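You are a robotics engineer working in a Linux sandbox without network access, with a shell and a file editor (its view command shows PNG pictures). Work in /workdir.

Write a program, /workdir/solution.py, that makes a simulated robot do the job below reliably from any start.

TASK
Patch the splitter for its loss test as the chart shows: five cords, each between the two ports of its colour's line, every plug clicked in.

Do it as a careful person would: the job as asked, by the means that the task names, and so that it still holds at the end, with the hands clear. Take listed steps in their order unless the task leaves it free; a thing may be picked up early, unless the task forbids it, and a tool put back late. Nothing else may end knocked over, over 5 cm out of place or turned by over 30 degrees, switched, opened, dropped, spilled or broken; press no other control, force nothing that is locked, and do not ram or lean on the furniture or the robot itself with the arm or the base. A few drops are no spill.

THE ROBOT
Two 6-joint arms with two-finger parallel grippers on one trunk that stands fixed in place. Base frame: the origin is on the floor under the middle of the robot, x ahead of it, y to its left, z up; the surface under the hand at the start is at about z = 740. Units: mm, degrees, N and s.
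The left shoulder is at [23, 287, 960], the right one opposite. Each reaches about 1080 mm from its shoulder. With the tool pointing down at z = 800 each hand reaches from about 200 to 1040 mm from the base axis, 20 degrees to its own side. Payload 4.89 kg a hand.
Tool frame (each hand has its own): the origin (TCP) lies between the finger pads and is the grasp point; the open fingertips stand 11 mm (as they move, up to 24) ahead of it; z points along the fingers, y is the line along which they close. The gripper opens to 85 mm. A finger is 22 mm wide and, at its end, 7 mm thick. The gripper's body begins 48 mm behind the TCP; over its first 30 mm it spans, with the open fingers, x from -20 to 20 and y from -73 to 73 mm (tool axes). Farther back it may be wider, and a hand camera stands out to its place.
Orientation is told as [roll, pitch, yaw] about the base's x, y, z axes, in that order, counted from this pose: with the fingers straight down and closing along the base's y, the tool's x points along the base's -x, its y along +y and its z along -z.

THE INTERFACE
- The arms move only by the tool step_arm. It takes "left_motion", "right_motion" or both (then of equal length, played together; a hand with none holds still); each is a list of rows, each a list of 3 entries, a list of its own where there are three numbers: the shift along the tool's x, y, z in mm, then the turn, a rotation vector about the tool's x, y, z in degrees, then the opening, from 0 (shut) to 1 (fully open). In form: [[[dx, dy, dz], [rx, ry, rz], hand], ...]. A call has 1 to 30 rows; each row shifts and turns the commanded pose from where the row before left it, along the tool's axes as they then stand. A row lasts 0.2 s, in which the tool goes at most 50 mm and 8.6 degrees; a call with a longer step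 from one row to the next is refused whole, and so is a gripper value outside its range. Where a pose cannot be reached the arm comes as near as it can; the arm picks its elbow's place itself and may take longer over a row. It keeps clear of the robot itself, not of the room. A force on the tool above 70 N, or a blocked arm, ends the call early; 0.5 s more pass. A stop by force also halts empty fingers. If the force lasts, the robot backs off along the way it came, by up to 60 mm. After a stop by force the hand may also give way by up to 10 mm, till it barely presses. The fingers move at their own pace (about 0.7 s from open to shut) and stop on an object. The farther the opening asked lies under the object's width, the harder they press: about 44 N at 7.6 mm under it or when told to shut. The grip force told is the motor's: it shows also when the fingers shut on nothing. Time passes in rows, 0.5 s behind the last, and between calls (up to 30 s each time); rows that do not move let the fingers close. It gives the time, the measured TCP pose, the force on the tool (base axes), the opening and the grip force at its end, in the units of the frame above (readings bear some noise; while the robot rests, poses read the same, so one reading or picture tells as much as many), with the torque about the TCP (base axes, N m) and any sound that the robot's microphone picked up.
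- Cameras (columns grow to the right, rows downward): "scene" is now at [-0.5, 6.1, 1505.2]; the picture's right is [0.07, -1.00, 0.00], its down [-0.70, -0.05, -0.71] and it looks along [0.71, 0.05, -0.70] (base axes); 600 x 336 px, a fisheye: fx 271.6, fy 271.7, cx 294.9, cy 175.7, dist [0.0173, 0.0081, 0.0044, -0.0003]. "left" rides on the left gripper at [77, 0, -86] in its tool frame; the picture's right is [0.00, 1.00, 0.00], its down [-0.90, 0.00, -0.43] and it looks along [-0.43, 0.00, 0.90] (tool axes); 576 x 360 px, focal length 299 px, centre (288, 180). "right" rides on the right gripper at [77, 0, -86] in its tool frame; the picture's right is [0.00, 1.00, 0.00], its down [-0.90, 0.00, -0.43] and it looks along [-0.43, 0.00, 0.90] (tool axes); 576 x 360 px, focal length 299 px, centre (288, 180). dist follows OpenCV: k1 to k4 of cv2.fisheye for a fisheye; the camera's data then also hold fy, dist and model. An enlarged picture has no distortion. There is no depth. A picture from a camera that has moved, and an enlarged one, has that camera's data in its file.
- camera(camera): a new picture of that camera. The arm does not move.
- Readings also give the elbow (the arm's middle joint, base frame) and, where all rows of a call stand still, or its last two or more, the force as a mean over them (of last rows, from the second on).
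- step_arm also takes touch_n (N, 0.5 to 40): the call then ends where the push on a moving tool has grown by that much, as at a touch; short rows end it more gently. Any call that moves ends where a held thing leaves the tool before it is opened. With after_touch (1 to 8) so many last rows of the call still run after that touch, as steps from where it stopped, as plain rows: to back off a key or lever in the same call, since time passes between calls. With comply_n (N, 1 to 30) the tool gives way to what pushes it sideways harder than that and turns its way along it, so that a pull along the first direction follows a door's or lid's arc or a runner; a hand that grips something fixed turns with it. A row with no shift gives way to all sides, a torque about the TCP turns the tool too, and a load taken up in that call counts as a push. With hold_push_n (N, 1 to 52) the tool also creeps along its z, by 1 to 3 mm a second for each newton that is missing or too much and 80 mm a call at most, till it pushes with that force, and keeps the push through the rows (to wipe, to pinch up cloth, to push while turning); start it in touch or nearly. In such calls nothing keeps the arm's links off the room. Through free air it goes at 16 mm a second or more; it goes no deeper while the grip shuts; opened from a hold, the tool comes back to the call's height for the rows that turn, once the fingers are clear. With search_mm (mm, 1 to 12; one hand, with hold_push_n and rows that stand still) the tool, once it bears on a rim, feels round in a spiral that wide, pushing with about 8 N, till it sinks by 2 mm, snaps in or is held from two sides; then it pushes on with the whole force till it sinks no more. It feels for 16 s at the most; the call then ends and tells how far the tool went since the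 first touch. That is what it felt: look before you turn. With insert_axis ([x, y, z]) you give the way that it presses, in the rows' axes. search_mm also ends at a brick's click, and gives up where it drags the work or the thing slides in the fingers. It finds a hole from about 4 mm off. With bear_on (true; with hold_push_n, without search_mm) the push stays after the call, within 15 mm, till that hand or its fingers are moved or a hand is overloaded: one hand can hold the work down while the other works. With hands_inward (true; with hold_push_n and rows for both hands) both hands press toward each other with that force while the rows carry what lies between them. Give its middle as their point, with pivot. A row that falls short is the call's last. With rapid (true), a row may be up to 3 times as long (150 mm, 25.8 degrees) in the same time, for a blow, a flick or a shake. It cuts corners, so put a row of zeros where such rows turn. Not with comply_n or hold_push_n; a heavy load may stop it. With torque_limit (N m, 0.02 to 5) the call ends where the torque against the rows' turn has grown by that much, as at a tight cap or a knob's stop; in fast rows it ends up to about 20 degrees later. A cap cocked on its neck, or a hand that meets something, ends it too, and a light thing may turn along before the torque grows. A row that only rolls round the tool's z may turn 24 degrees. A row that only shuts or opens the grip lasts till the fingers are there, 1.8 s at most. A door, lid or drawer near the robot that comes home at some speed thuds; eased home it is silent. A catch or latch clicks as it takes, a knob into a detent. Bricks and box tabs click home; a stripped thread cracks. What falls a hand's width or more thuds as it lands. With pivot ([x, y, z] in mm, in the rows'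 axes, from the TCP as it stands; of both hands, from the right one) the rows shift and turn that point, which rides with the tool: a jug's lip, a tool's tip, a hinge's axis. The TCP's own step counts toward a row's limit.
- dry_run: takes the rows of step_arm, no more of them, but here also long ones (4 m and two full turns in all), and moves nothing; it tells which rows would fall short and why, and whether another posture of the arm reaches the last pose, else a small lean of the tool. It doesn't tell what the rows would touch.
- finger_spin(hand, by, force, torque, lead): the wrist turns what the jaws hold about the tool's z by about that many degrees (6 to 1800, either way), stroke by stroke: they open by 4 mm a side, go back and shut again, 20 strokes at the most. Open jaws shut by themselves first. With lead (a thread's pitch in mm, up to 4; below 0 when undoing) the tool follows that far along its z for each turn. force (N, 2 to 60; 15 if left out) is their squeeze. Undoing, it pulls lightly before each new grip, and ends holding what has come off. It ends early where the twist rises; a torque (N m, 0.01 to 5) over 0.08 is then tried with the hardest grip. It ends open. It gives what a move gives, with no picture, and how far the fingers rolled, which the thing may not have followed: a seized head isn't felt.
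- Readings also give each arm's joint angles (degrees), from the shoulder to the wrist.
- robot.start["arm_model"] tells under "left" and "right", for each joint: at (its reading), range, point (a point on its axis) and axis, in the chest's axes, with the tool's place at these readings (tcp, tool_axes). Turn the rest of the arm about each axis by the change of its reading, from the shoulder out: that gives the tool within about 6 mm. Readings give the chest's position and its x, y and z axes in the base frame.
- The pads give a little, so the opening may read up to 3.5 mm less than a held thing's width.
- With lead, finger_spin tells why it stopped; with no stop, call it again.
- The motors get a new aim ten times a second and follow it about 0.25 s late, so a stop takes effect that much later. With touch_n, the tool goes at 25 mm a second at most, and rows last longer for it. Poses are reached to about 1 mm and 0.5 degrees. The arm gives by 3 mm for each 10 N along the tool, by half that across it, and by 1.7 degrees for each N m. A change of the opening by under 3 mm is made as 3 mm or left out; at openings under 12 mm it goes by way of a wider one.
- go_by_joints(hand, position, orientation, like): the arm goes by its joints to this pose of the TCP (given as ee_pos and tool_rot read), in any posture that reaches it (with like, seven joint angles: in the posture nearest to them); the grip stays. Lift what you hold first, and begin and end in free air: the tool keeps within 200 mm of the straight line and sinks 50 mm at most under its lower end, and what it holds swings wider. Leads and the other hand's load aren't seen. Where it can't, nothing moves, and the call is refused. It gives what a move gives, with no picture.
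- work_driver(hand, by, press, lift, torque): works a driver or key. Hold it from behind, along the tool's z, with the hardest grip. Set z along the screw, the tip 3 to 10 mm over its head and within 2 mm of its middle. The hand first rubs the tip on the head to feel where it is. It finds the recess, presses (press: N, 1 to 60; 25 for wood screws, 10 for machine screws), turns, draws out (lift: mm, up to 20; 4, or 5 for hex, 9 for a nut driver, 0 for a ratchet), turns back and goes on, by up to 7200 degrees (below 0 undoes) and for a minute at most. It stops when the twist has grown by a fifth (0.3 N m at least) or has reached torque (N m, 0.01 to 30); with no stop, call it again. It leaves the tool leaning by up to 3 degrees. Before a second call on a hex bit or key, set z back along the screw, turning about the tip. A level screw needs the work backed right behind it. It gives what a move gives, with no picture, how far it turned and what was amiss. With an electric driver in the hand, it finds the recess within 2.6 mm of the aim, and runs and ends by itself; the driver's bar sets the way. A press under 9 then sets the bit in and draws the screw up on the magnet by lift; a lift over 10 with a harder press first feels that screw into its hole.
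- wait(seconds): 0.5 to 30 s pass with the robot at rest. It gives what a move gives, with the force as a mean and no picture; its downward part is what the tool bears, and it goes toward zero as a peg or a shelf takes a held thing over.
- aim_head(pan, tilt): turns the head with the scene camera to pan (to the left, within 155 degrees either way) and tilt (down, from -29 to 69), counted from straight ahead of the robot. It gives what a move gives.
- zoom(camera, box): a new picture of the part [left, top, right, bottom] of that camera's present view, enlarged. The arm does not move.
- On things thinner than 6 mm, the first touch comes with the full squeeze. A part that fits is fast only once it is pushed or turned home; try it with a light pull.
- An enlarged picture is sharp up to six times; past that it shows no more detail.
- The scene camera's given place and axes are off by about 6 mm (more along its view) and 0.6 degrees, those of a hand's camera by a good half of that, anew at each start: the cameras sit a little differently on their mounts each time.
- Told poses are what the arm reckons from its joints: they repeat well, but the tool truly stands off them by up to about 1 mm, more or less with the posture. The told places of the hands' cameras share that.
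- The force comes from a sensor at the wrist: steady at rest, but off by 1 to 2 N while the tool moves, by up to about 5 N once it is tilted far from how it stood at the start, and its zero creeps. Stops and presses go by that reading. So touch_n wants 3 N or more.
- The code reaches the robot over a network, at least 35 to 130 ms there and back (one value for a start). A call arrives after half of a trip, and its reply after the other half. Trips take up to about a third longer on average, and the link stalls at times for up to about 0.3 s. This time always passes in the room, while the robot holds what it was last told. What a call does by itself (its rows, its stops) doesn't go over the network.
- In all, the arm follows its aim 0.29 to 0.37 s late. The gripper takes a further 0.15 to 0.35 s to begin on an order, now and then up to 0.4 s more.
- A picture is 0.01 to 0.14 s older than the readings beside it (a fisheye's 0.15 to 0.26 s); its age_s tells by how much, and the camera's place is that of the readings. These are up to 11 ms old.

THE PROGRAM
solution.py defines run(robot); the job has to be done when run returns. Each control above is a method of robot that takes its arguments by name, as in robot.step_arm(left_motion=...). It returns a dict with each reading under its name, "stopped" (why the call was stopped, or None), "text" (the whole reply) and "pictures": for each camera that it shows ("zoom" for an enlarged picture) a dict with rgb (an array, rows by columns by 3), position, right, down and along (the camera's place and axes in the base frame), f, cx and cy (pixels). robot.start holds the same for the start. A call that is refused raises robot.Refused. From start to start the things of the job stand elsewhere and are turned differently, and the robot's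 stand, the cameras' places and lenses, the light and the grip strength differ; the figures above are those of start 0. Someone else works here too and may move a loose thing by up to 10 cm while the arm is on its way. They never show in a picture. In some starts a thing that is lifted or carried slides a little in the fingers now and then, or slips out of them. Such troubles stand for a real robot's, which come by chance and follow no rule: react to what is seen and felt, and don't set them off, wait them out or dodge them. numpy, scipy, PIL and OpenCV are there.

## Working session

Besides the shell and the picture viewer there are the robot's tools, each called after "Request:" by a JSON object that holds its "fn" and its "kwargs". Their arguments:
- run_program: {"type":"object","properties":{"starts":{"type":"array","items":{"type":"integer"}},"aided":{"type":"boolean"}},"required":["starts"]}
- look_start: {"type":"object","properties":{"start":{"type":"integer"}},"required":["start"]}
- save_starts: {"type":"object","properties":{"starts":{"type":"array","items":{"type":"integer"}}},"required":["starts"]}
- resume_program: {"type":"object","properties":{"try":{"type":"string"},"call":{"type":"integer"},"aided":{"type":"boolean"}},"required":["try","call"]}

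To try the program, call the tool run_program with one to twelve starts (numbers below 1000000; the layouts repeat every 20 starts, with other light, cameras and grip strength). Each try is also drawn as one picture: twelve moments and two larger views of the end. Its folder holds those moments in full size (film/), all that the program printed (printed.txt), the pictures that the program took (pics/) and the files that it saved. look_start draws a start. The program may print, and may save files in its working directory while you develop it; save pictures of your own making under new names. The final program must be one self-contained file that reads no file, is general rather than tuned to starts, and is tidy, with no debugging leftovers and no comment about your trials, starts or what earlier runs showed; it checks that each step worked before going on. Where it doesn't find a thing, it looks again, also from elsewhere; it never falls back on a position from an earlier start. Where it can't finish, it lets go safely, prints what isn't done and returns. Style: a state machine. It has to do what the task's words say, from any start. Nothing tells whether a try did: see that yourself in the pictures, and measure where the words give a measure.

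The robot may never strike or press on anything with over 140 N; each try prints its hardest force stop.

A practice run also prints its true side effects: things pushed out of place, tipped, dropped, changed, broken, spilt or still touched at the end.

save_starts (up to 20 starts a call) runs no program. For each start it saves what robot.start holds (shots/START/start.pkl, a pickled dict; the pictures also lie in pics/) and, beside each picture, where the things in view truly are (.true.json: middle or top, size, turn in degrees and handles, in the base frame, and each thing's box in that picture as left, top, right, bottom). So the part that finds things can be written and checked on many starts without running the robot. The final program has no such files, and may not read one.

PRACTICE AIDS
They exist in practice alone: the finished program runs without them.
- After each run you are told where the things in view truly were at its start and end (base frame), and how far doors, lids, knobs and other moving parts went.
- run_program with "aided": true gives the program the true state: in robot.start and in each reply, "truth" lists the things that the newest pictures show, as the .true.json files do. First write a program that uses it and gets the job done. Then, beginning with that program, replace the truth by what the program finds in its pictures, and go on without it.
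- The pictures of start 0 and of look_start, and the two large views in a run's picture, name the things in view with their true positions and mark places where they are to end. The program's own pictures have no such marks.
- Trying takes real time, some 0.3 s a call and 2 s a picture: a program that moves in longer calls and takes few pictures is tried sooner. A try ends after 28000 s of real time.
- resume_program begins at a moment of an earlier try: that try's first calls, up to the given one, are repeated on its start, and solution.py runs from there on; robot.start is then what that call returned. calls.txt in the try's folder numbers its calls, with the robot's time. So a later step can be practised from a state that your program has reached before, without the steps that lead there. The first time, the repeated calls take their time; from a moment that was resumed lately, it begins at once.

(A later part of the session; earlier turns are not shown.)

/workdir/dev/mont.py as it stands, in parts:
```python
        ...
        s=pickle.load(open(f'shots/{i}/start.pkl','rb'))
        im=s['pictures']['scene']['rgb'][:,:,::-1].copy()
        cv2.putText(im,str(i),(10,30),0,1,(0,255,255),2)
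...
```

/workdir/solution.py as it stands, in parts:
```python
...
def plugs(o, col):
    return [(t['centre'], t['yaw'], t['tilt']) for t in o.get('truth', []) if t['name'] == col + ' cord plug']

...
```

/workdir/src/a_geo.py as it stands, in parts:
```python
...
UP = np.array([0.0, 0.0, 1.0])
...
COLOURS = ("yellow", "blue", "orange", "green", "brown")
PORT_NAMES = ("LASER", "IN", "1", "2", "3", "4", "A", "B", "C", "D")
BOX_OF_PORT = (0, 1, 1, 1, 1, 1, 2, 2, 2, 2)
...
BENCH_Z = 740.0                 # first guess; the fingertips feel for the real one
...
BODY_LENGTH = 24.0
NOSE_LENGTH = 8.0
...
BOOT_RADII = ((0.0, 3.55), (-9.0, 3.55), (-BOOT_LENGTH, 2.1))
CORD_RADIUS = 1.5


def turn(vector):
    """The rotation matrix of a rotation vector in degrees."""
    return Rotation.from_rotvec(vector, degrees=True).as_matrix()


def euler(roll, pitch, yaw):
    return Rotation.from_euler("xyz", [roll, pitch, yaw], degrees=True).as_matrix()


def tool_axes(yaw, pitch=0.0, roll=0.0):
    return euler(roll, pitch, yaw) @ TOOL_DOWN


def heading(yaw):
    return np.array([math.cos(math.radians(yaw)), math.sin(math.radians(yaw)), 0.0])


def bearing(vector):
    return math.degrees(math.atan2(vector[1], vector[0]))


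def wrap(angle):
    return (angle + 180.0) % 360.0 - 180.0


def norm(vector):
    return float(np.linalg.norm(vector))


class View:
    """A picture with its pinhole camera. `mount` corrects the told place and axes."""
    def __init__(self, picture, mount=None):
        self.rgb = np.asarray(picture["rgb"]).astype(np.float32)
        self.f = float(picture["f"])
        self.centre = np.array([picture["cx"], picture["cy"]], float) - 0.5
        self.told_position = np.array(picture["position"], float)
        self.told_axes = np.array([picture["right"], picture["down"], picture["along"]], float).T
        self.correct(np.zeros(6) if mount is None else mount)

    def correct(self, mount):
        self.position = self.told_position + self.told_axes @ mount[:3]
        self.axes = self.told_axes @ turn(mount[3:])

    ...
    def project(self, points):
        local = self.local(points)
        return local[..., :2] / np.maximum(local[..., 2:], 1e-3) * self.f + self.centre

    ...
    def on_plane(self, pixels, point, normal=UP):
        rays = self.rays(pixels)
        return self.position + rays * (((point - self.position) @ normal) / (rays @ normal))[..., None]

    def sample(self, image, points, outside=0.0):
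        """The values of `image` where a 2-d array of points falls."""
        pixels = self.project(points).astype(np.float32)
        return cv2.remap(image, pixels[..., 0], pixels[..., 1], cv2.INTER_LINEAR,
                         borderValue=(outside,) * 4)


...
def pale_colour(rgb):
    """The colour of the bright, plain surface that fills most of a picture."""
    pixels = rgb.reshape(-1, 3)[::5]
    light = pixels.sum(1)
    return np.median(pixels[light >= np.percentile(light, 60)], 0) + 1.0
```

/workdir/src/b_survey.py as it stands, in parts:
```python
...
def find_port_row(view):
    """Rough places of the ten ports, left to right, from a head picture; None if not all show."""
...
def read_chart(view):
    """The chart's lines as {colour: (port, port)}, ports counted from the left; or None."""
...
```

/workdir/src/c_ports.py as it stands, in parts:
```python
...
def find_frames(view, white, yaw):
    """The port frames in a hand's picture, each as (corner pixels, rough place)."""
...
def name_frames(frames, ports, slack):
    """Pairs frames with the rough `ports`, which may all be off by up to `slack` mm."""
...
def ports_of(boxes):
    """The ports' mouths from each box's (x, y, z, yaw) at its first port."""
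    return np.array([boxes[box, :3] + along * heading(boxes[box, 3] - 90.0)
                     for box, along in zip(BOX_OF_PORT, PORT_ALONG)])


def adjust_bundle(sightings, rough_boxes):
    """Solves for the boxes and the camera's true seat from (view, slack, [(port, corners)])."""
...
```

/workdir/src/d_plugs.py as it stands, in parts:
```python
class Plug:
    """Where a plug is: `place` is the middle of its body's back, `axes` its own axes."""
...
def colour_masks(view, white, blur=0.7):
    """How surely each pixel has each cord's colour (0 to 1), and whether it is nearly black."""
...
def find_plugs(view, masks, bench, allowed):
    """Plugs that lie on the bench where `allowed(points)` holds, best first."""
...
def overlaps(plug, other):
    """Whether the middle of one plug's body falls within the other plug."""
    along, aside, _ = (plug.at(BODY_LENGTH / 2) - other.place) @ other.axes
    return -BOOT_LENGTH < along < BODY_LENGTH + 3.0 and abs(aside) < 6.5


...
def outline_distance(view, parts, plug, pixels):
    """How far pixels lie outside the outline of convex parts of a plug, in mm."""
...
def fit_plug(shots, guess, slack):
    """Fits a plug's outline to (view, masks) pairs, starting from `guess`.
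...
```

```bash
cd /workdir; cat > src/e_hand.py <<'E'


class Setback(Exception):
    """A step did not work out; the job backs off and looks again."""


class Hand:
    """One arm with its gripper and camera. Poses are a TCP place and (yaw, pitch, roll)."""

    def __init__(self, robot, side):
        self.robot, self.side = robot, side
        self.sign = 1.0 if side == "left" else -1.0
        self.grip = 1.0
        self.mount = np.zeros(6)
        self.white = None
        self.ports = {}                 # port -> (mouth, yaw), as this hand measured it
        self.angles = np.zeros(3)
        self.read(robot.start)
        seat = View(robot.start["pictures"][side])
        self.camera_place = (seat.position - self.place) @ self.axes
        self.camera_axes = self.axes.T @ seat.axes
        self.size, self.f = np.array(seat.rgb.shape[1::-1]), seat.f
        model = robot.start["arm_model"][side]
        base, shoulder, _, elbow, wrist, cuff, flange = np.array(model["point"])
        hinge = np.array(model["axis"][1])
        self.base = base + robot.start["chest position"]
        self.offset = abs((cuff - base) @ hinge)
        self.span = norm(np.cross(elbow - shoulder, hinge)) + norm(np.cross(wrist - elbow, hinge))
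        self.cuff_length = abs((flange - cuff) @ np.array(model["axis"][5]))
        self.tool_length = abs((np.array(model["tcp"]) - cuff) @ np.array(model["axis"][6]))

    def read(self, reply):
        self.reply = reply
        self.place = np.array(reply[self.side + "_ee_pos"], float)
        roll, pitch, yaw = reply[self.side + "_tool_rot"]
        self.angles = np.array([self.angles[0] + wrap(yaw - self.angles[0]), pitch, roll])
        self.axes = tool_axes(*self.angles)
        self.force = np.array(reply[self.side + "_force"], float)
        self.opening = float(reply[self.side + "_opening"])

    def spare_reach(self, place, angles=(0.0, 0.0, 0.0)):
        """By how many mm the arm could stretch farther than this pose needs."""
        fingers = tool_axes(*angles)[:, 2]
        wrist = place - self.tool_length * fingers - self.base
        out = heading(self.azimuth(wrist + self.base))
        cuff = np.cross(fingers, np.cross(out, UP))
        cuff *= np.sign(cuff @ out) * self.cuff_length / norm(cuff)
        return self.span - math.hypot((wrist - cuff) @ out, (wrist - cuff)[2])

    def azimuth(self, place):
        way = (place - self.base)[:2]
        return bearing(way) + self.sign * math.degrees(math.asin(min(1.0, self.offset / norm(way))))

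    def send(self, rows, **options):
        """Plays rows; returns why they were stopped, if they were."""
        for first in range(0, len(rows), 30):
            self.read(self.robot.step_arm(**{self.side + "_motion": rows[first:first + 30]}, **options))
            if self.reply["stopped"]:
                break
        return self.reply["stopped"]

    def rows_through(self, poses, stride, swing=7.0):
        place, angles, rows = self.place, self.angles, []
        for goal, goal_angles in poses:
            goal_angles = angles if goal_angles is None else np.array(goal_angles, float)
            count = max(1, math.ceil(norm(goal - place) / stride), math.ceil(norm(goal_angles - angles) / swing))
            for step in range(count):
                axes = tool_axes(*(angles + (goal_angles - angles) * step / count))
                after = tool_axes(*(angles + (goal_angles - angles) * (step + 1) / count))
                rows.append([((goal - place) / count @ axes).tolist(),
                             Rotation.from_matrix(axes.T @ after).as_rotvec(degrees=True).tolist(), self.grip])
            place, angles = goal, goal_angles
        return rows

    def follow(self, poses, stride=45.0):
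        """Goes through (place, angles) poses in free air."""
        stopped = self.send(self.rows_through(poses, stride))
        if stopped or norm(self.place - poses[-1][0]) > 8.0:
            raise Setback(f"the {self.side} hand did not get to {poses[-1][0].round()}: {stopped}")

    def go(self, place, angles=None, stride=45.0):
        self.follow([(np.array(place, float), angles)], stride)

    def settle(self, place, angles):
        """Goes to a pose nearby and takes out what is left of the error."""
        for _ in range(3):
            if norm(self.place - place) < 0.5 and np.abs(self.angles - angles).max() < 0.8:
                break
            self.go(place, angles, 8.0)

    def shift(self, way, stride, **options):
        """Shifts the commanded pose, also while in touch with something."""
        return self.send(self.rows_through([(self.place + way, None)], stride), **options)

    def set_opening(self, width):
        self.grip = min(width / FULL_OPENING, 1.0)
        self.shift(np.zeros(3), 1.0)

    def look(self, target=None, times=1.0):
        """A picture, enlarged round the point `target` if there is one."""
        if target is None:
            return View(self.robot.camera(camera=self.side)["pictures"][self.side], self.mount)
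        axes = self.axes @ self.camera_axes
        local = (target - self.place - self.axes @ self.camera_place) @ axes - self.mount[:3]
        half = self.size / 2.0 / times
        middle = np.clip(local[:2] / local[2] * self.f + self.size / 2.0, half, self.size - half)
        box = [int(round(edge)) for edge in np.concatenate([middle - half, middle + half])]
        return View(self.robot.zoom(camera=self.side, box=box)["pictures"]["zoom"], self.mount)

    def facing(self, target, distance, angles):
        """The TCP place from which the camera looks straight at `target`."""
        axes = tool_axes(*angles)
        return target - axes @ (self.camera_place + distance * self.camera_axes[:, 2])

    def in_tool(self, plug):
        return Plug(plug.colour, (plug.place - self.place) @ self.axes, self.axes.T @ plug.axes, plug.score)

    def in_room(self, held):
        return Plug(held.colour, self.place + self.axes @ held.place, self.axes @ held.axes, held.score)
E
python3 - <<'E'
s=open('/workdir/src/a_geo.py').read()
s=s.replace('''CORD_RADIUS = 1.5
''','''CORD_RADIUS = 1.5
CORD_LENGTH = 360.0             # between the boots
BOX_HEIGHT = 105.0

# The gripper and the way it takes a plug, in mm.
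FULL_OPENING = 85.0
TIP_AHEAD = 24.5                # nearly shut fingertips, ahead of the TCP
STRADDLE = 17.0                 # the opening with which the fingers come down round a plug
GRIP_ALONG = 1.0                # the TCP's place along a plug; it leaves the nose free
CARRY_HEIGHT = 86.0             # of the TCP over the bench: the fingertips clear plugged cords
LOOK_HEIGHT = 170.0
''')
open('/workdir/src/a_geo.py','w').write(s)
E
cat > src/f_job.py <<'E'


class Job:
    """The state machine. Each state is a method that returns the next state."""

    def __init__(self, robot):
        self.robot = robot
        self.hands = [Hand(robot, "left"), Hand(robot, "right")]
        self.head = View(robot.start["pictures"]["scene"])
        self.head_mount = np.zeros(6)
        self.bench = BENCH_Z
        self.depth = None               # from the ports to the bench's front edge
        self.ports = None
        self.yaw = 0.0                  # the way into the ports
        self.chart = None
        self.done = set()
        self.loose = []
        self.hand = self.plug = self.port = self.held = None
        self.setbacks = 0
        self.troubles = []

    def run(self):
        state = self.survey
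        while state is not None:
            try:
                state = state()
            except (Setback, self.robot.Refused) as trouble:
                print("setback:", trouble)
                self.setbacks += 1
                state = self.recover if self.setbacks < 6 else None

    # ---- where things are

    def ahead(self, points):
        """How far points lie in front of the row of ports."""
        return (self.ports.mean(0) - points) @ heading(self.yaw)

    def aside(self, points):
        """How far points lie to the left of the middle of the row of ports."""
        return (points - self.ports.mean(0)) @ heading(self.yaw + 90.0)

    def spot(self, ahead, aside, height=0.0):
        middle = self.ports.mean(0) * [1.0, 1.0, 0.0] + UP * (self.bench + height)
        return (middle - np.multiply.outer(ahead, heading(self.yaw))
                + np.multiply.outer(aside, heading(self.yaw + 90.0)))

    def bench_colour(self, view, fallback=None):
        grid = self.spot(*np.mgrid[5:280:4, -330:330:4])
        colours = view.sample(view.rgb, grid, -1e4).reshape(-1, 3)
        colours = colours[colours.min(1) >= 0.0]
        if len(colours) < 40:
            return pale_colour(view.rgb) if fallback is None else fallback
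        light = colours.sum(1)
        return np.median(colours[light >= np.percentile(light, 55)], 0)

    def head_look(self, target, times):
        """An enlarged head picture round a point."""
        local = self.head.local(target)
        off_axis = math.atan2(norm(local[:2]), local[2])
        middle = self.head.centre + self.head.f * off_axis * local[:2] / (norm(local[:2]) + 1e-9)
        size = np.array(self.head.rgb.shape[1::-1])
        half = min(size[0] / 2.0 / times, size[1] / 2.0)
        middle = np.clip(middle, half, size - half)
        box = [int(round(edge)) for edge in np.concatenate([middle - half, middle + half])]
        return View(self.robot.zoom(camera="scene", box=box)["pictures"]["zoom"], self.head_mount)

    def aim_head(self, pan, tilt):
        self.robot.aim_head(pan=pan, tilt=tilt)
        self.head = View(self.robot.camera(camera="scene")["pictures"]["scene"])

    def park(self, hand):
        """Takes a hand up and to its own side, out of the head's view of the bench."""
        rest = np.array([520.0, 480.0 * hand.sign, self.bench + 260.0])
        if norm(hand.place - rest) > 10.0:
            clear = np.array([*hand.place[:2], max(hand.place[2], self.bench + BOX_HEIGHT + 35.0)])
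            hand.follow([(clear, None), (rest, (0.0, 0.0, 0.0))])

    # ---- states

    def survey(self):
        """Finds the row of ports and reads the chart, with the head."""
        for hand in self.hands:
            self.park(hand)
        for pan, tilt, times in ((0, 42, 2.5), (0, 46, 3.0), (10, 44, 2.5), (-10, 44, 2.5), (0, 38, 2.0)):
            self.aim_head(pan, tilt)
            if self.ports is None:
                self.ports = find_port_row(self.head_look(self.head.on_plane(self.head.centre, UP * self.bench), times))
            if self.ports is None:
                continue
            self.yaw = bearing(self.ports[1] - self.ports[-1]) - 90.0
            for aside, zoom in ((0.0, 4.0), (130.0, 4.5), (-130.0, 4.5), (0.0, 2.8)):
                self.chart = self.chart or read_chart(self.head_look(self.spot(-250.0, aside, 170.0), zoom))
            if self.chart:
                print("chart:", {colour: [PORT_NAMES[p] for p in pair] for colour, pair in self.chart.items()})
                return self.measure_ports
        raise Setback("the ports or the chart are not to be seen")

    def measure_ports(self):
        """Each hand measures the ports within its reach, and with them its camera's seat."""
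        rough = self.ports.copy()
        for hand, boxes in zip(self.hands, ((0, 1), (2, 1))):
            if not hand.ports:
                self.measure_with(hand, boxes, rough)
        self.ports = np.array([np.mean([hand.ports[port][0] for hand in self.hands if port in hand.ports], 0)
                               for port in range(len(PORT_NAMES))])
        self.yaw = bearing(self.ports[1] - self.ports[-1]) - 90.0
        head = View({"rgb": np.zeros((1, 1, 3)), "f": 1000.0, "cx": 0, "cy": 0, "position": self.head.position,
                     **dict(zip(("right", "down", "along"), self.head.axes.T))})
        tops = 10.0 * UP
        seen = head.project(rough + tops)

        def cost(mount):
            head.correct(mount)
            shown = head.project(self.ports + tops - 2.5 * UP + 4.0 * heading(self.yaw))
            return np.concatenate([(shown - seen).ravel(), mount / [6.0, 6.0, 18.0, 0.6, 0.6, 0.6]])

        self.head_mount = least_squares(cost, np.zeros(6)).x
        print('head', self.head_mount.round(2))
        return self.look

    def measure_with(self, hand, boxes, rough):
        ports, slack = rough.copy(), 30.0
        sightings = []
        hand.grip = 1.0

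        def sight(target, place, angles, times, posture_slack):
            if hand.spare_reach(place, angles) < 8.0:
                return []
            hand.go(place, angles)
            view = hand.look(target, times)
            hand.white = self.bench_colour(view) if hand.white is None else hand.white
            pairs = name_frames(find_frames(view, hand.white, self.yaw), ports, slack)
            pairs = [(port, corners) for port, corners in pairs if BOX_OF_PORT[port] in boxes]
            print(hand.side, np.round(angles), [PORT_NAMES[p] for p, _ in pairs])
            if pairs:
                sightings.append((view, posture_slack, pairs))
            return pairs

        def solve():
            firsts = [BOX_OF_PORT.index(box) for box in range(3)]
            return adjust_bundle(sightings, np.c_[ports[firsts], np.full(3, self.yaw)])

        for box in boxes:
            members = [port for port, its_box in enumerate(BOX_OF_PORT) if its_box == box]
            for distance, pitch, times in ((225.0, -28.0, 1.8), (200.0, -40.0, 1.4), (240.0, -15.0, 1.8)):
                middle, angles = (ports[members[0]] + ports[members[-1]]) / 2.0, (self.yaw, pitch, 0.0)
                pairs = sight(middle, hand.facing(middle, distance, angles), angles, times, 0.3)
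                if {port for port, _ in pairs} >= set(members):
                    break
                if pairs:
                    sightings.pop()
            else:
                raise Setback(f"the {hand.side} hand does not see all ports of a box")
            ports += ports_of(solve()[1])[members].mean(0) - ports[members].mean(0)
        slack = 14.0
        for swing in (30.0, -30.0):
            middle, angles = ports[3 - int(hand.sign)], (self.yaw + swing, -25.0, 0.0)
            sight(middle, hand.facing(middle, 205.0, angles), angles, 2.2, 0.3)
        ports = ports_of(solve()[1])
        level = (self.yaw, 0.0, 0.0)
        groups = [group for group in ((0,), (1, 2), (3, 4, 5), (6, 7), (8, 9)) if BOX_OF_PORT[group[0]] in boxes]
        for group in groups[::-int(hand.sign)]:
            middle = ports[list(group)].mean(0)
            place = middle - 52.0 * heading(self.yaw) + 27.0 * UP
            if not sightings[-1][1] < 0.2 and hand.spare_reach(place, level) >= 8.0:
                hand.go(place + 50.0 * UP - 10.0 * heading(self.yaw), level)
            sight(middle, place, level, 2.7, 0.12)
        hand.mount, found, worst = solve()
        print(hand.side, 'mount', hand.mount.round(2), found.round(1).tolist(), round(worst, 2))
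        self.park(hand)
        if worst > 0.5:
            raise Setback(f"the {hand.side} hand's views of the ports disagree")
        hand.ports = {port: (mouth, found[BOX_OF_PORT[port], 3])
                      for port, mouth in enumerate(ports_of(found)) if BOX_OF_PORT[port] in boxes}

    def on_bench(self, points):
        return (self.ahead(points) > -5.0) & (self.ahead(points) < self.depth - 3.0)

    def seated(self, port):
        """The pose of a plug that is home in a port."""
        colour = next(colour for colour, pair in self.chart.items() if port in pair)
        return Plug(colour, self.ports[port] - (BODY_LENGTH - NOSE_LENGTH) * heading(self.yaw), euler(0, 0, self.yaw))

    def find_loose(self, view, masks):
        def allowed(points):
            raised = view.on_plane(view.project(points), self.ports.mean(0))
            clear = self.on_bench(points)
            for port, mouth in enumerate(self.ports):
                out = (mouth - raised) @ heading(self.yaw)
                beside = np.abs((mouth - raised) @ heading(self.yaw + 90.0))
                clear &= ~((out < 12.0) & (beside < 16.0))
                if port in self.done:
                    clear &= ~((out < 40.0) & (beside < 7.0))
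            return clear & (self.ahead(points) > 0.0)

        return find_plugs(view, masks, self.bench, allowed)

    def look(self):
        """With both hands parked, finds the loose plugs."""
        for hand in self.hands:
            self.park(hand)
        self.shots = []
        found = []
        for aside in (200.0, -160.0):
            view = self.head_look(self.spot(130.0, aside), 4.2)
            white = self.bench_colour(view)
            masks = colour_masks(view, white, 0.5)
            if self.depth is None:
                light = view.sample(view.rgb[..., 1], self.spot(*np.mgrid[100:420, -60:150:3]), np.nan)
                self.depth = 100.0 + np.argmax(np.nanmedian(light, 1) < 0.65 * white[1])
                print('depth', self.depth)
            self.shots.append((view, masks))
            found += self.find_loose(view, masks)
        self.loose = []
        for plug in sorted(found, key=lambda plug: -plug.score):
            wanted = sum(port not in self.done for port in self.chart[plug.colour])
            if (sum(other.colour == plug.colour for other in self.loose) < wanted
                    and not any(overlaps(plug, other) for other in self.loose)):
                self.loose.append(plug)
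        print('loose', [(p.colour, p.place[:2].round().tolist(), round(p.yaw), round(p.score, 2)) for p in self.loose])
        return self.choose if len(self.done) < len(PORT_NAMES) else None

    def crowding(self, plug):
        """How much of other cords lies where the fingers would come down (0 to 1)."""
        along, aside = np.mgrid[-13:17, -18:19]
        points = plug.place + along[..., None] * plug.axes[:, 0] + aside[..., None] * plug.axes[:, 1]
        view, masks = min(self.shots, key=lambda shot: abs(shot[0].project(plug.place)[0] - 300))
        own = outline_distance(view, BLUE_PARTS + BOOT_PARTS, plug, view.project(points).reshape(-1, 2)) < 2.5
        return float(view.sample(sum(masks[colour] for colour in COLOURS), points).ravel()[~own].mean())

    def choose(self):
        options = []
        for plug in self.loose:
            free = [port for port in self.chart[plug.colour] if port not in self.done]
            mate = next((other for other in self.loose if other.colour == plug.colour and other is not plug), None)
            if mate is not None:
                on_left = (plug.place - mate.place) @ (plug.axes[:, 1] + mate.axes[:, 1]) > 0.0
                free = free[:1] if on_left else free[1:]
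            crowd = self.crowding(plug)
            for port in free:
                cost = norm(plug.place - self.ports[port]) + 4000.0 * crowd
                if mate is not None:
                    if (mate.place - plug.place) @ heading(self.yaw + 90) * (self.aside(self.ports[port]) - self.aside(mate.place)) > 0 and abs(self.aside(self.ports[port]) - self.aside(mate.place)) > 0:
                        cost += 300
                cost += 200.0 * sum(norm(plug.place - place) < 20.0 for place in self.troubles)
                for hand in self.hands:
                    reach = hand.spare_reach(plug.place * [1, 1, 0] + UP * (self.bench + CARRY_HEIGHT))
                    if reach < 10.0:
                        continue
                    fits = port in hand.ports and hand.spare_reach(self.ports[port] - 14.0 * heading(self.yaw) + 40.0 * UP) > 10.0
                    options.append((cost + (0 if fits else 400.0) - 0.1 * reach, plug, port if fits else None, hand, crowd))
        if not options:
            raise Setback("no loose plug to take")
        _, self.plug, self.port, self.hand, crowd = min(options, key=lambda option: option[0])
        print('>>>', self.plug.colour, None if self.port is None else PORT_NAMES[self.port], self.hand.side, 'crowd', round(crowd, 3))
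        return self.inspect

    def hand_shot(self, target, times):
        view = self.hand.look(target, times)
        return view, colour_masks(view, self.bench_colour(view, self.hand.white))

    def inspect(self):
        """Looks at the chosen plug from two places and fits its pose."""
        hand, plug = self.hand, self.plug
        self.troubles.append(plug.place)
        hand.grip = STRADDLE / FULL_OPENING
        azimuth = hand.azimuth(plug.place)
        angles = (azimuth + np.clip(wrap(plug.yaw - azimuth), -170.0, 170.0), 0.0, 0.0)
        over = plug.place * [1.0, 1.0, 0.0] + UP * (self.bench + LOOK_HEIGHT)
        hand.go(max((over + side * 80.0 * heading(plug.yaw + 90.0) for side in (1, -1)), key=hand.spare_reach), angles)
        high = self.hand_shot(plug.place, 2.5)
        near = [other for other in self.find_loose(*high) if other.colour == plug.colour and norm(other.place - plug.place) < 30.0]
        if not near:
            raise Setback(f"the {plug.colour} plug is not where it was")
        plug = min(near, key=lambda other: norm(other.place - plug.place))
        angles = (angles[0] + wrap(plug.yaw - angles[0]), 0.0, 0.0)
        hand.go(plug.at(GRIP_ALONG) * [1.0, 1.0, 0.0] + UP * (self.bench + CARRY_HEIGHT), angles)
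        low = self.hand_shot(plug.place, 2.7)
        fits = [fit_plug([high, low], Plug(plug.colour, plug.place, plug.axes @ turn([roll, 0, 0])), (5, 5, 5, 20, 15, 10))
                for roll in (0.0, 90.0)]
        self.plug = max(fits, key=lambda fit: fit.score)
        for f in fits:
            print('fit', f.place.round(1), 'yaw', round(f.yaw, 1), 'dip', round(f.dip, 1), 'roll', round(math.degrees(math.atan2(f.axes[2, 1], f.axes[2, 2]))), round(f.score, 3), round(f.grow, 2))
        return self.grasp

    def grasp(self):
        hand, plug = self.hand, self.plug
        angles = np.array([hand.angles[0] + wrap(plug.yaw - hand.angles[0]), 0.0, 0.0])
        place = plug.at(GRIP_ALONG) * [1.0, 1.0, 0.0] + UP * (self.bench + TIP_AHEAD + 13.0)
        hand.go(place, angles, 20.0)
        hand.settle(place, angles)
        hand.shift(-17.0 * UP, 2.0, touch_n=4.0)
        print('touch', round(hand.place[2] - TIP_AHEAD - self.bench, 1), hand.force)
        hand.shift((1.0 + 0.3 * max(hand.force[2], 0.0)) * UP, 2.0)
        hand.set_opening(0.0)
        print('closed', hand.opening, round(hand.place[2] - TIP_AHEAD - self.bench, 1))
        self.held = hand.in_tool(plug)
        self.held.place[1] = 0.0
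        self.held.axes = euler(0.0, 0.0, 180.0) @ np.diag([1.0, -1.0, -1.0]) @ euler(0.0, plug.dip, 0.0)
        if not 8.4 < hand.opening < 10.2:
            self.hand.look(hand.in_room(self.held).place, 3.0)
            raise Setback(f"the fingers closed to {hand.opening} mm")
        self.see_held()
        return self.carry

    def see_held(self):
        hand = self.hand
        guess = hand.in_room(self.held)
        shot = self.hand_shot(guess.at(2.0), 3.0)
        fit = hand.in_tool(fit_plug([shot], guess, (3, 3, 3, 0.5, 6, 1)))
        print('held', self.held.place.round(1), fit.place.round(1), 'dip', round(math.degrees(math.asin(self.held.axes[2, 0])), 1), round(math.degrees(math.asin(fit.axes[2, 0])), 1), round(fit.score, 3), hand.opening)
        return fit

    def carry(self):
        hand = self.hand
        height = UP * (self.bench + CARRY_HEIGHT)
        flat = np.array([1.0, 1.0, 0.0])
        start = hand.place * flat + height
        if self.port is None:
            goal = self.spot(190.0, self.aside(np.array([hand.place[0], 0.0, 0.0]))) * flat + height
            angles = (self.yaw, 0.0, 0.0)
        else:
            mouth, yaw = hand.ports[self.port]
            goal = (mouth - 40.0 * heading(yaw)) * flat + height
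            angles = (yaw, 0.0, 0.0)
        poses = [(start, None)]
        if norm(goal - start) > 230.0:
            lane = max(self.ahead(start), 130.0)
            poses += [(self.spot(lane, self.aside(start) * 0.8 + self.aside(goal) * 0.2, CARRY_HEIGHT), None),
                      (self.spot(lane, self.aside(start) * 0.1 + self.aside(goal) * 0.9, CARRY_HEIGHT), angles)]
        hand.follow(poses + [(goal, angles)], 20.0)
        return self.insert if self.port is not None else self.set_down

    def set_down(self):
        hand = self.hand
        hand.shift(-(CARRY_HEIGHT - TIP_AHEAD - 10.0) * UP, 15.0)
        hand.shift(-14.0 * UP, 2.0, touch_n=4.0)
        hand.shift(1.5 * UP, 2.0)
        hand.set_opening(STRADDLE)
        return self.look

    def insert(self):
        hand = self.hand
        mouth, yaw = hand.ports[self.port]
        way = heading(yaw)
        fit = self.see_held()
        nose = self.held.at(BODY_LENGTH)
        nose[1] = fit.at(BODY_LENGTH)[1]
        angles = np.array([yaw, 0.0, 0.0])
        place = mouth - 4.0 * way - tool_axes(*angles) @ nose
        hand.go(place - 5.0 * way, angles, 10.0)
        hand.go(place, angles, 3.0)
        hand.settle(place, angles)
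        zero = hand.force

        def depth():
            return (hand.place + hand.axes @ nose - mouth) @ way

        for k in range(3):
            hand.shift(22.0 * way if k == 0 else 8.0 * way, 1.5, touch_n=14.0 if k == 0 else 10.0)
            snap = 'snap' in hand.reply['text']
            print('push', (hand.place + hand.axes @ nose - mouth).round(1), (hand.force - zero).round(1), snap)
            if snap or depth() < 1.0:
                break
        hand.shift(way * 0.3 * ((hand.force - zero) @ way), 2.0)
        print('eased', (hand.place + hand.axes @ nose - mouth).round(1), (hand.force - zero).round(1))
        if not snap:
            hand.shift(-14.0 * way, 3.0)
            hand.shift(way * 25, 1.5, touch_n=3.0)
            hand.shift(np.zeros(3), 1.0, hold_push_n=25.0, search_mm=4.0, insert_axis=(way @ hand.axes).tolist())
            print('search', (hand.place + hand.axes @ nose - mouth).round(1), hand.reply['text'][-300:])
            if 'snap' not in hand.reply['text']:
                raise Setback('no snap')
        hand.set_opening(STRADDLE)
        hand.shift(-4.0 * way + 15.0 * UP, 10.0)
        self.done.add(self.port)
        self.troubles = []
        return self.look

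    def recover(self):
        if self.hand is not None:
            self.hand.set_opening(STRADDLE)
        return self.look if self.chart and all(hand.ports for hand in self.hands) else self.survey


def run(robot):
    Job(robot).run()
E
cat > dev/build.sh <<'E'
#!/bin/bash
cd /workdir; cat src/[a-f]_*.py $1 > solution.py; python3 -m py_compile solution.py && wc -l solution.py
E
chmod +x dev/build.sh
cat > dev/hook.py <<'E'


import pickle as _pk
_orig_inspect = Job.inspect
def _inspect(self):
    try:
        return _orig_inspect(self)
    finally:
        o = _last.get('o')
        tr = [t for t in o.get('truth', []) if t['name'] == self.plug.colour + ' cord plug']
        if tr:
            t = min(tr, key=lambda t: norm(np.array(t['centre']) - self.plug.place))
            print('  truth', t['centre'], wrap(t['yaw'] + 90), t['tilt'], t['size'], t['foot_top_z'])
_inspect.__name__ = 'inspect'
Job.inspect = _inspect
_last = {}
class _Spy:
    def __init__(s, r): s._r = r; s.start = r.start; s.Refused = r.Refused; s.n = 0
    def __getattr__(s, k):
        def call(**kw):
            o = getattr(s._r, k)(**kw); s.n += 1; _last['o'] = o; _last['n'] = s.n
            return o
        return call
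_orig_look = Job.look
def _look(self):
    print('--- call', _last.get('n'))
    _pk.dump(dict(ports=self.ports, yaw=self.yaw, chart=self.chart, done=self.done, head_mount=self.head_mount, depth=self.depth,
                  hands=[(h.mount, h.white, h.ports) for h in self.hands]), open(f"state_{_last['n']:04d}.pkl", 'wb'))
    return _orig_look(self)
Job.look = _look
def run(robot):
    Job(_Spy(robot)).run()
E
dev/build.sh dev/hook.py
```

```text
1047 solution.py
```

Request:
{"fn": "run_program", "kwargs": {"starts": [0], "aided": true}}

```text
start 0: the program ran to its end; ended at 304 s after 214 calls; force stops 0; side effects: none; picture: runs/009_start0/film.png
truly, at the start (base frame, mm): yellow test cord middle [622.0, 73.0, 742.0]; yellow cord plug middle [741.0, 79.0, 744.0], turned -100.0 degrees; yellow cord plug middle [732.0, 28.0, 744.0], turned -100.0 degrees; blue test cord middle [598.0, -170.0, 742.0]; blue cord plug middle [701.0, -111.0, 744.0], turned -73.0 degrees; blue cord plug middle [716.0, -161.0, 744.0], turned -73.0 degrees; orange test cord middle [672.0, 181.0, 742.0]; orange cord plug middle [787.0, 170.0, 744.0], turned -108.0 degrees; orange cord plug middle [771.0, 120.0, 744.0], turned -108.0 degrees; green test cord middle [687.0, -203.0, 742.0]; green cord plug middle [793.0, -150.0, 744.0], turned -81.0 degrees; green cord plug middle [802.0, -201.0, 744.0], turned -81.0 degrees; brown test cord middle [681.0, -108.0, 742.0]; brown cord plug middle [780.0, -47.0, 744.0], turned -69.0 degrees; brown cord plug middle [797.0, -96.0, 744.0], turned -70.0 degrees; teal sample bobbin middle [680.0, -625.0, 758.0], turned 180.0 degrees
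truly, at the end (base frame, mm): yellow test cord middle [722.0, 84.0, 766.0]; yellow cord plug middle [832.0, 150.0, 789.0], turned -90.0 degrees; yellow cord plug middle [832.0, 22.0, 788.0], turned -90.0 degrees; blue test cord middle [728.0, -133.0, 766.0]; blue cord plug middle [827.0, -26.0, 790.0], turned -90.0 degrees; blue cord plug middle [832.0, -232.0, 788.0], turned -90.0 degrees; orange test cord middle [672.0, 181.0, 742.0]; orange cord plug middle [787.0, 170.0, 744.0], turned -108.0 degrees; orange cord plug middle [771.0, 120.0, 744.0], turned -108.0 degrees; green test cord middle [733.0, -196.0, 765.0]; green cord plug middle [832.0, -90.0, 788.0], turned -90.0 degrees; green cord plug middle [832.0, -296.0, 788.0], turned -90.0 degrees; brown test cord middle [683.0, -112.0, 743.0]; brown cord plug middle [780.0, -47.0, 744.0], turned -69.0 degrees; brown cord plug middle [797.0, -96.0, 744.0], turned -69.0 degrees; patching chart middle [1100.0, -91.0, 873.0], turned -92.0 degrees
], 20, np.float32(1.0)), ('orange', [792.0, 170.0], -15, np.float32(1.0)), ('brown', [802.0, -96.0], 20, np.float32(1.0)), ('orange', [777.0, 120.0], -15, np.float32(0.99))]
>>> blue A right crowd 0.023
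fit [ 717.2 -160.4  741.9] yaw 16.9 dip -1.1 roll 3 0.978 0.13
fit [ 716.8 -160.6  742.1] yaw 16.4 dip -2.0 roll 79 0.945 0.14
  truth [716.0, -161.0, 744.0] 17.0 90 [9.0, 8.0, 49.0] [740.0, 748.0]
touch 2.6 [0.2 0.6 1.9]
closed 9.7 3.5
held [ 1.6  0.  26.1] [ 7.4  0.3 20.6] dip -1.1 -1.6 0.967 9.7
held [ 1.6  0.  26.1] [-2.1  0.4 15.7] dip -1.1 0.5 0.911 9.7
push [ 9.3  0.6 -1.1] [-0.6  0.2 -1.1] True
eased [ 9.3  0.6 -1.1] [-0.2  0.7 -2.8]
--- call 171
loose [('brown', [785.0, -46.0], 20, np.float32(1.0)), ('blue', [704.0, -110.0], 15, np.float32(1.0)), ('brown', [802.0, -97.0], 20, np.float32(1.0)), ('orange', [777.0, 120.0], -15, np.float32(1.0)), ('orange', [792.0, 170.0], -15, np.float32(0.98))]
>>> blue 1 right crowd 0.029
fit [ 702.2 -110.3  742.8] yaw 15.1 dip -0.6 roll 4 0.97 0.09
fit [ 702.  -110.5  742.9] yaw 14.7 dip -1.1 roll 80 0.933 0.13
  truth [702.0, -111.0, 744.0] 15.0 90 [9.0, 8.0, 49.0] [740.0, 748.0]
touch 0.0 [-0.2  0.3  1.1]
closed 9.1 1.1
held [ 1.7  0.  22.8] [ 5.8 -0.4 16.1] dip -0.6 9.2 0.955 9.1
held [ 1.7  0.  22.8] [-1.5  0.6 11.3] dip -0.6 2.2 0.924 9.1
push [2.8 1.  0.4] [ 0.3  0.1 -0.7] False
push [2.9 0.9 0.4] [-0.7  0.  -0.1] False
push [2.9 0.9 0.3] [-0.7 -0.3 -0.4] False
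eased [2.9 0.9 0.3] [-1.  -0.4 -0.5]
search [ 3.2  0.9 -1. ]  since the first touch: [6.0, 0.2, 2.1]
chest position: [-0.1, -0.0, 959.9]
chest axes: [[1.0, 0.0, 0.0001], [0.0, 1.0, 0.0], [-0.0001, 0.0, 1.0]]
head pan, tilt: [0.1, 42.1]
stopped in row 1 (right hand): it sank and bears again, or is held from two sides; the commanded pose is now the measured one
setback: no snap
--- call 198
loose [('orange', [792.0, 170.0], -15, np.float32(1.0)), ('brown', [802.0, -96.0], 20, np.float32(1.0)), ('orange', [777.0, 120.0], -15, np.float32(0.99)), ('blue', [808.0, -39.0], -165, np.float32(0.88))]
>>> blue 1 right crowd 0.0
  truth [827.0, -26.0, 790.0] 0.0 85 [9.0, 8.0, 49.0] [784.0, 797.0]
setback: the right hand did not get to [807. -10. 826.]: None
--- call 207
setback: the right hand did not get to [ 520. -480. 1000.]: None
--- call 209
setback: the right hand did not get to [ 520. -480. 1000.]: None
--- call 211
setback: the right hand did not get to [ 520. -480. 1000.]: None
--- call 213
setback: the right hand did not get to [ 520. -480. 1000.]: None
```

```bash
cd /workdir && ls && wc -l src/*.py && cat src/a_geo.py src/b_survey.py
```

```text
__pycache__
dev
pics
runs
shots
solution.py
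src
start0
v
  117 src/a_geo.py
   90 src/b_survey.py
  114 src/c_ports.py
  188 src/d_plugs.py
  119 src/e_hand.py
  387 src/f_job.py
 1015 total
import math

import cv2
import numpy as np
from scipy import ndimage
from scipy.optimize import least_squares
from scipy.spatial.transform import Rotation

UP = np.array([0.0, 0.0, 1.0])
TOOL_DOWN = np.diag([-1.0, 1.0, -1.0])
COLOURS = ("yellow", "blue", "orange", "green", "brown")
PORT_NAMES = ("LASER", "IN", "1", "2", "3", "4", "A", "B", "C", "D")
BOX_OF_PORT = (0, 1, 1, 1, 1, 1, 2, 2, 2, 2)

# The equipment, in mm.
BENCH_Z = 740.0                 # first guess; the fingertips feel for the real one
PORT_HEIGHT = 47.0              # a port's axis over the bench
PORT_PITCH = 32.0
FRAME_HALF = (5.2, 4.43)        # the grey frame round a port's mouth
PORT_ALONG = (0.0, 0.0, 48.0, 80.0, 112.0, 144.0, 0.0, 32.0, 64.0, 96.0)    # from its box's first port
# A plug's own axes: x along it, from the back of its blue body to the nose; z up as it lies.
BODY_LENGTH = 24.0
NOSE_LENGTH = 8.0
BODY_HALF = (4.7, 3.85)
NOSE_HALF = (4.2, 3.85)
BOOT_LENGTH = 24.0
BOOT_RADII = ((0.0, 3.55), (-9.0, 3.55), (-BOOT_LENGTH, 2.1))
CORD_RADIUS = 1.5
CORD_LENGTH = 360.0             # between the boots
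BOX_HEIGHT = 105.0

# The gripper and the way it takes a plug, in mm.
FULL_OPENING = 85.0
TIP_AHEAD = 24.5                # nearly shut fingertips, ahead of the TCP
STRADDLE = 17.0                 # the opening with which the fingers come down round a plug
GRIP_ALONG = 1.0                # the TCP's place along a plug; it leaves the nose free
CARRY_HEIGHT = 86.0             # of the TCP over the bench: the fingertips clear plugged cords
LOOK_HEIGHT = 170.0


def turn(vector):
    """The rotation matrix of a rotation vector in degrees."""
    return Rotation.from_rotvec(vector, degrees=True).as_matrix()


def euler(roll, pitch, yaw):
    return Rotation.from_euler("xyz", [roll, pitch, yaw], degrees=True).as_matrix()


def tool_axes(yaw, pitch=0.0, roll=0.0):
    return euler(roll, pitch, yaw) @ TOOL_DOWN


def heading(yaw):
    return np.array([math.cos(math.radians(yaw)), math.sin(math.radians(yaw)), 0.0])


def bearing(vector):
    return math.degrees(math.atan2(vector[1], vector[0]))


def wrap(angle):
    return (angle + 180.0) % 360.0 - 180.0


def norm(vector):
    return float(np.linalg.norm(vector))


class View:
    """A picture with its pinhole camera. `mount` corrects the told place and axes."""

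    def __init__(self, picture, mount=None):
        self.rgb = np.asarray(picture["rgb"]).astype(np.float32)
        self.f = float(picture["f"])
        self.centre = np.array([picture["cx"], picture["cy"]], float) - 0.5
        self.told_position = np.array(picture["position"], float)
        self.told_axes = np.array([picture["right"], picture["down"], picture["along"]], float).T
        self.correct(np.zeros(6) if mount is None else mount)

    def correct(self, mount):
        self.position = self.told_position + self.told_axes @ mount[:3]
        self.axes = self.told_axes @ turn(mount[3:])

    def local(self, points):
        return (np.asarray(points, float) - self.position) @ self.axes

    def project(self, points):
        local = self.local(points)
        return local[..., :2] / np.maximum(local[..., 2:], 1e-3) * self.f + self.centre

    def rays(self, pixels):
        flat = (np.asarray(pixels, float) - self.centre) / self.f
        return np.concatenate([flat, np.ones_like(flat[..., :1])], -1) @ self.axes.T

    def on_plane(self, pixels, point, normal=UP):
        rays = self.rays(pixels)
        return self.position + rays * (((point - self.position) @ normal) / (rays @ normal))[..., None]

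    def sample(self, image, points, outside=0.0):
        """The values of `image` where a 2-d array of points falls."""
        pixels = self.project(points).astype(np.float32)
        return cv2.remap(image, pixels[..., 0], pixels[..., 1], cv2.INTER_LINEAR,
                         borderValue=(outside,) * 4)


def blueness(rgb, white, blur=0.7):
    """Log of blue over red, counted from the colour `white`."""
    smooth = cv2.GaussianBlur(rgb, (0, 0), blur) / white * white.mean() + 6.0
    return np.log(smooth[..., 2] / smooth[..., 0])


def pale_colour(rgb):
    """The colour of the bright, plain surface that fills most of a picture."""
    pixels = rgb.reshape(-1, 3)[::5]
    light = pixels.sum(1)
    return np.median(pixels[light >= np.percentile(light, 60)], 0) + 1.0


def peaks_of(image, window, least):
    """Pixel places of the local maxima of `image` that exceed `least`."""
    peaks = (image == ndimage.maximum_filter(image, window)) & (image > least)
    labels, count = ndimage.label(peaks)
    return np.array(ndimage.center_of_mass(peaks, labels, range(1, count + 1))).reshape(-1, 2)[:, ::-1]


def find_port_row(view):
    """Rough places of the ten ports, left to right, from a head picture; None if not all show."""
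    per_mm = view.f / 1050.0
    tint = view.rgb / pale_colour(view.rgb)
    blue = cv2.GaussianBlur(np.maximum(tint[..., 2] - tint[..., 0], 0.0), (0, 0), 4.0 * per_mm,
                            sigmaY=2.5 * per_mm)
    pixels = peaks_of(blue, int(10.0 * per_mm) * 2 + 1, 0.07)
    spots = view.on_plane(pixels, UP * (BENCH_Z + PORT_HEIGHT + 10.0)) - 10.0 * UP
    light = cv2.GaussianBlur(tint[..., 1], (0, 0), 3.0 * per_mm)
    fours = []
    for first in spots:
        for last in spots:
            step = (last - first) / 3.0
            if abs(norm(step) - PORT_PITCH) > 2.0 or step[1] > -0.8 * PORT_PITCH:
                continue
            four = first + np.arange(4)[:, None] * step
            if max(np.linalg.norm(spots - port, axis=1).min() for port in four) < 4.0:
                fours.append(four)
    for outputs in fours:
        along = (outputs[3] - outputs[0]) / norm(outputs[3] - outputs[0])
        if view.sample(light, outputs[None] - 22.0 * UP, 1.0).max() > 0.4:
            continue                            # the splitter's face is black
        left = (outputs[0] - spots) @ along
        aside = np.abs((spots - outputs[0]) @ np.cross(along, UP))
        inlet = np.flatnonzero((left > 40.0) & (left < 56.0) & (aside < 7.0))
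        laser = np.flatnonzero((left > 110.0) & (left < 260.0) & (aside < 22.0))
        for meter in fours:
            offsets = meter - outputs[0]
            in_line = 150.0 < offsets[0] @ along < 320.0 and np.abs(offsets @ np.cross(along, UP)).max() < 25.0
            if in_line and len(inlet) and len(laser):
                return np.vstack([spots[laser[np.argmin(aside[laser])]],
                                  spots[inlet[np.argmin(aside[inlet])]], outputs, meter])
    return None


def name_colour(tint):
    """The name of an ink, given as RGB over the paper's RGB."""
    red, green, blue = np.log(np.asarray(tint) + 0.03)
    if blue - red > 0.4 and blue > green:
        return "blue"
    if green - red > 0.3:
        return "green"
    if red - blue < 0.15:
        return None
    if red < -0.65:
        return "brown"
    return "yellow" if red - green < 0.34 else "orange"


def read_chart(view):
    """The chart's lines as {colour: (port, port)}, ports counted from the left; or None."""
    white = pale_colour(view.rgb)
    mask = (blueness(view.rgb, white) > 0.55).astype(np.uint8)
    depth = cv2.GaussianBlur(cv2.distanceTransform(mask, cv2.DIST_L2, 5), (0, 0), 1.0)
    spots = peaks_of(depth, 9, 2.0)
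    sizes = depth[spots[:, 1].round().astype(int), spots[:, 0].round().astype(int)]
    smooth = cv2.GaussianBlur(view.rgb, (0, 0), 0.7)
    for first, size in zip(spots, sizes):
        for last in spots:
            span = last - first
            if span[0] < 30.0 * size or abs(span[1]) > 0.35 * span[0]:
                continue
            along = span / norm(span)
            below = np.array([-along[1], along[0]])
            inside = ((np.abs((spots - first) @ below) < 0.7 * size)
                      & (np.abs(sizes / size - 1.0) < 0.3))
            row = spots[inside]
            if len(row) != len(PORT_NAMES):
                continue
            names = []
            for square in row[np.argsort(row @ along)]:
                across = np.linspace(-1.0, 1.0, 11)[None, :, None] * size * along
                down = np.linspace(2.3, 3.8, 5)[:, None, None] * size * below
                pixels = (square + across + down).astype(np.float32)
                patch = cv2.remap(smooth, pixels[..., 0], pixels[..., 1], cv2.INTER_LINEAR) / white
                chroma = np.ptp(np.log(patch + 0.03), axis=2)
                names.append(name_colour(np.median(patch[range(5), chroma.argmax(1)], 0)))
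            if all(names.count(colour) == 2 for colour in COLOURS):
                return {colour: tuple(i for i, name in enumerate(names) if name == colour)
                        for colour in COLOURS}
    return None
```

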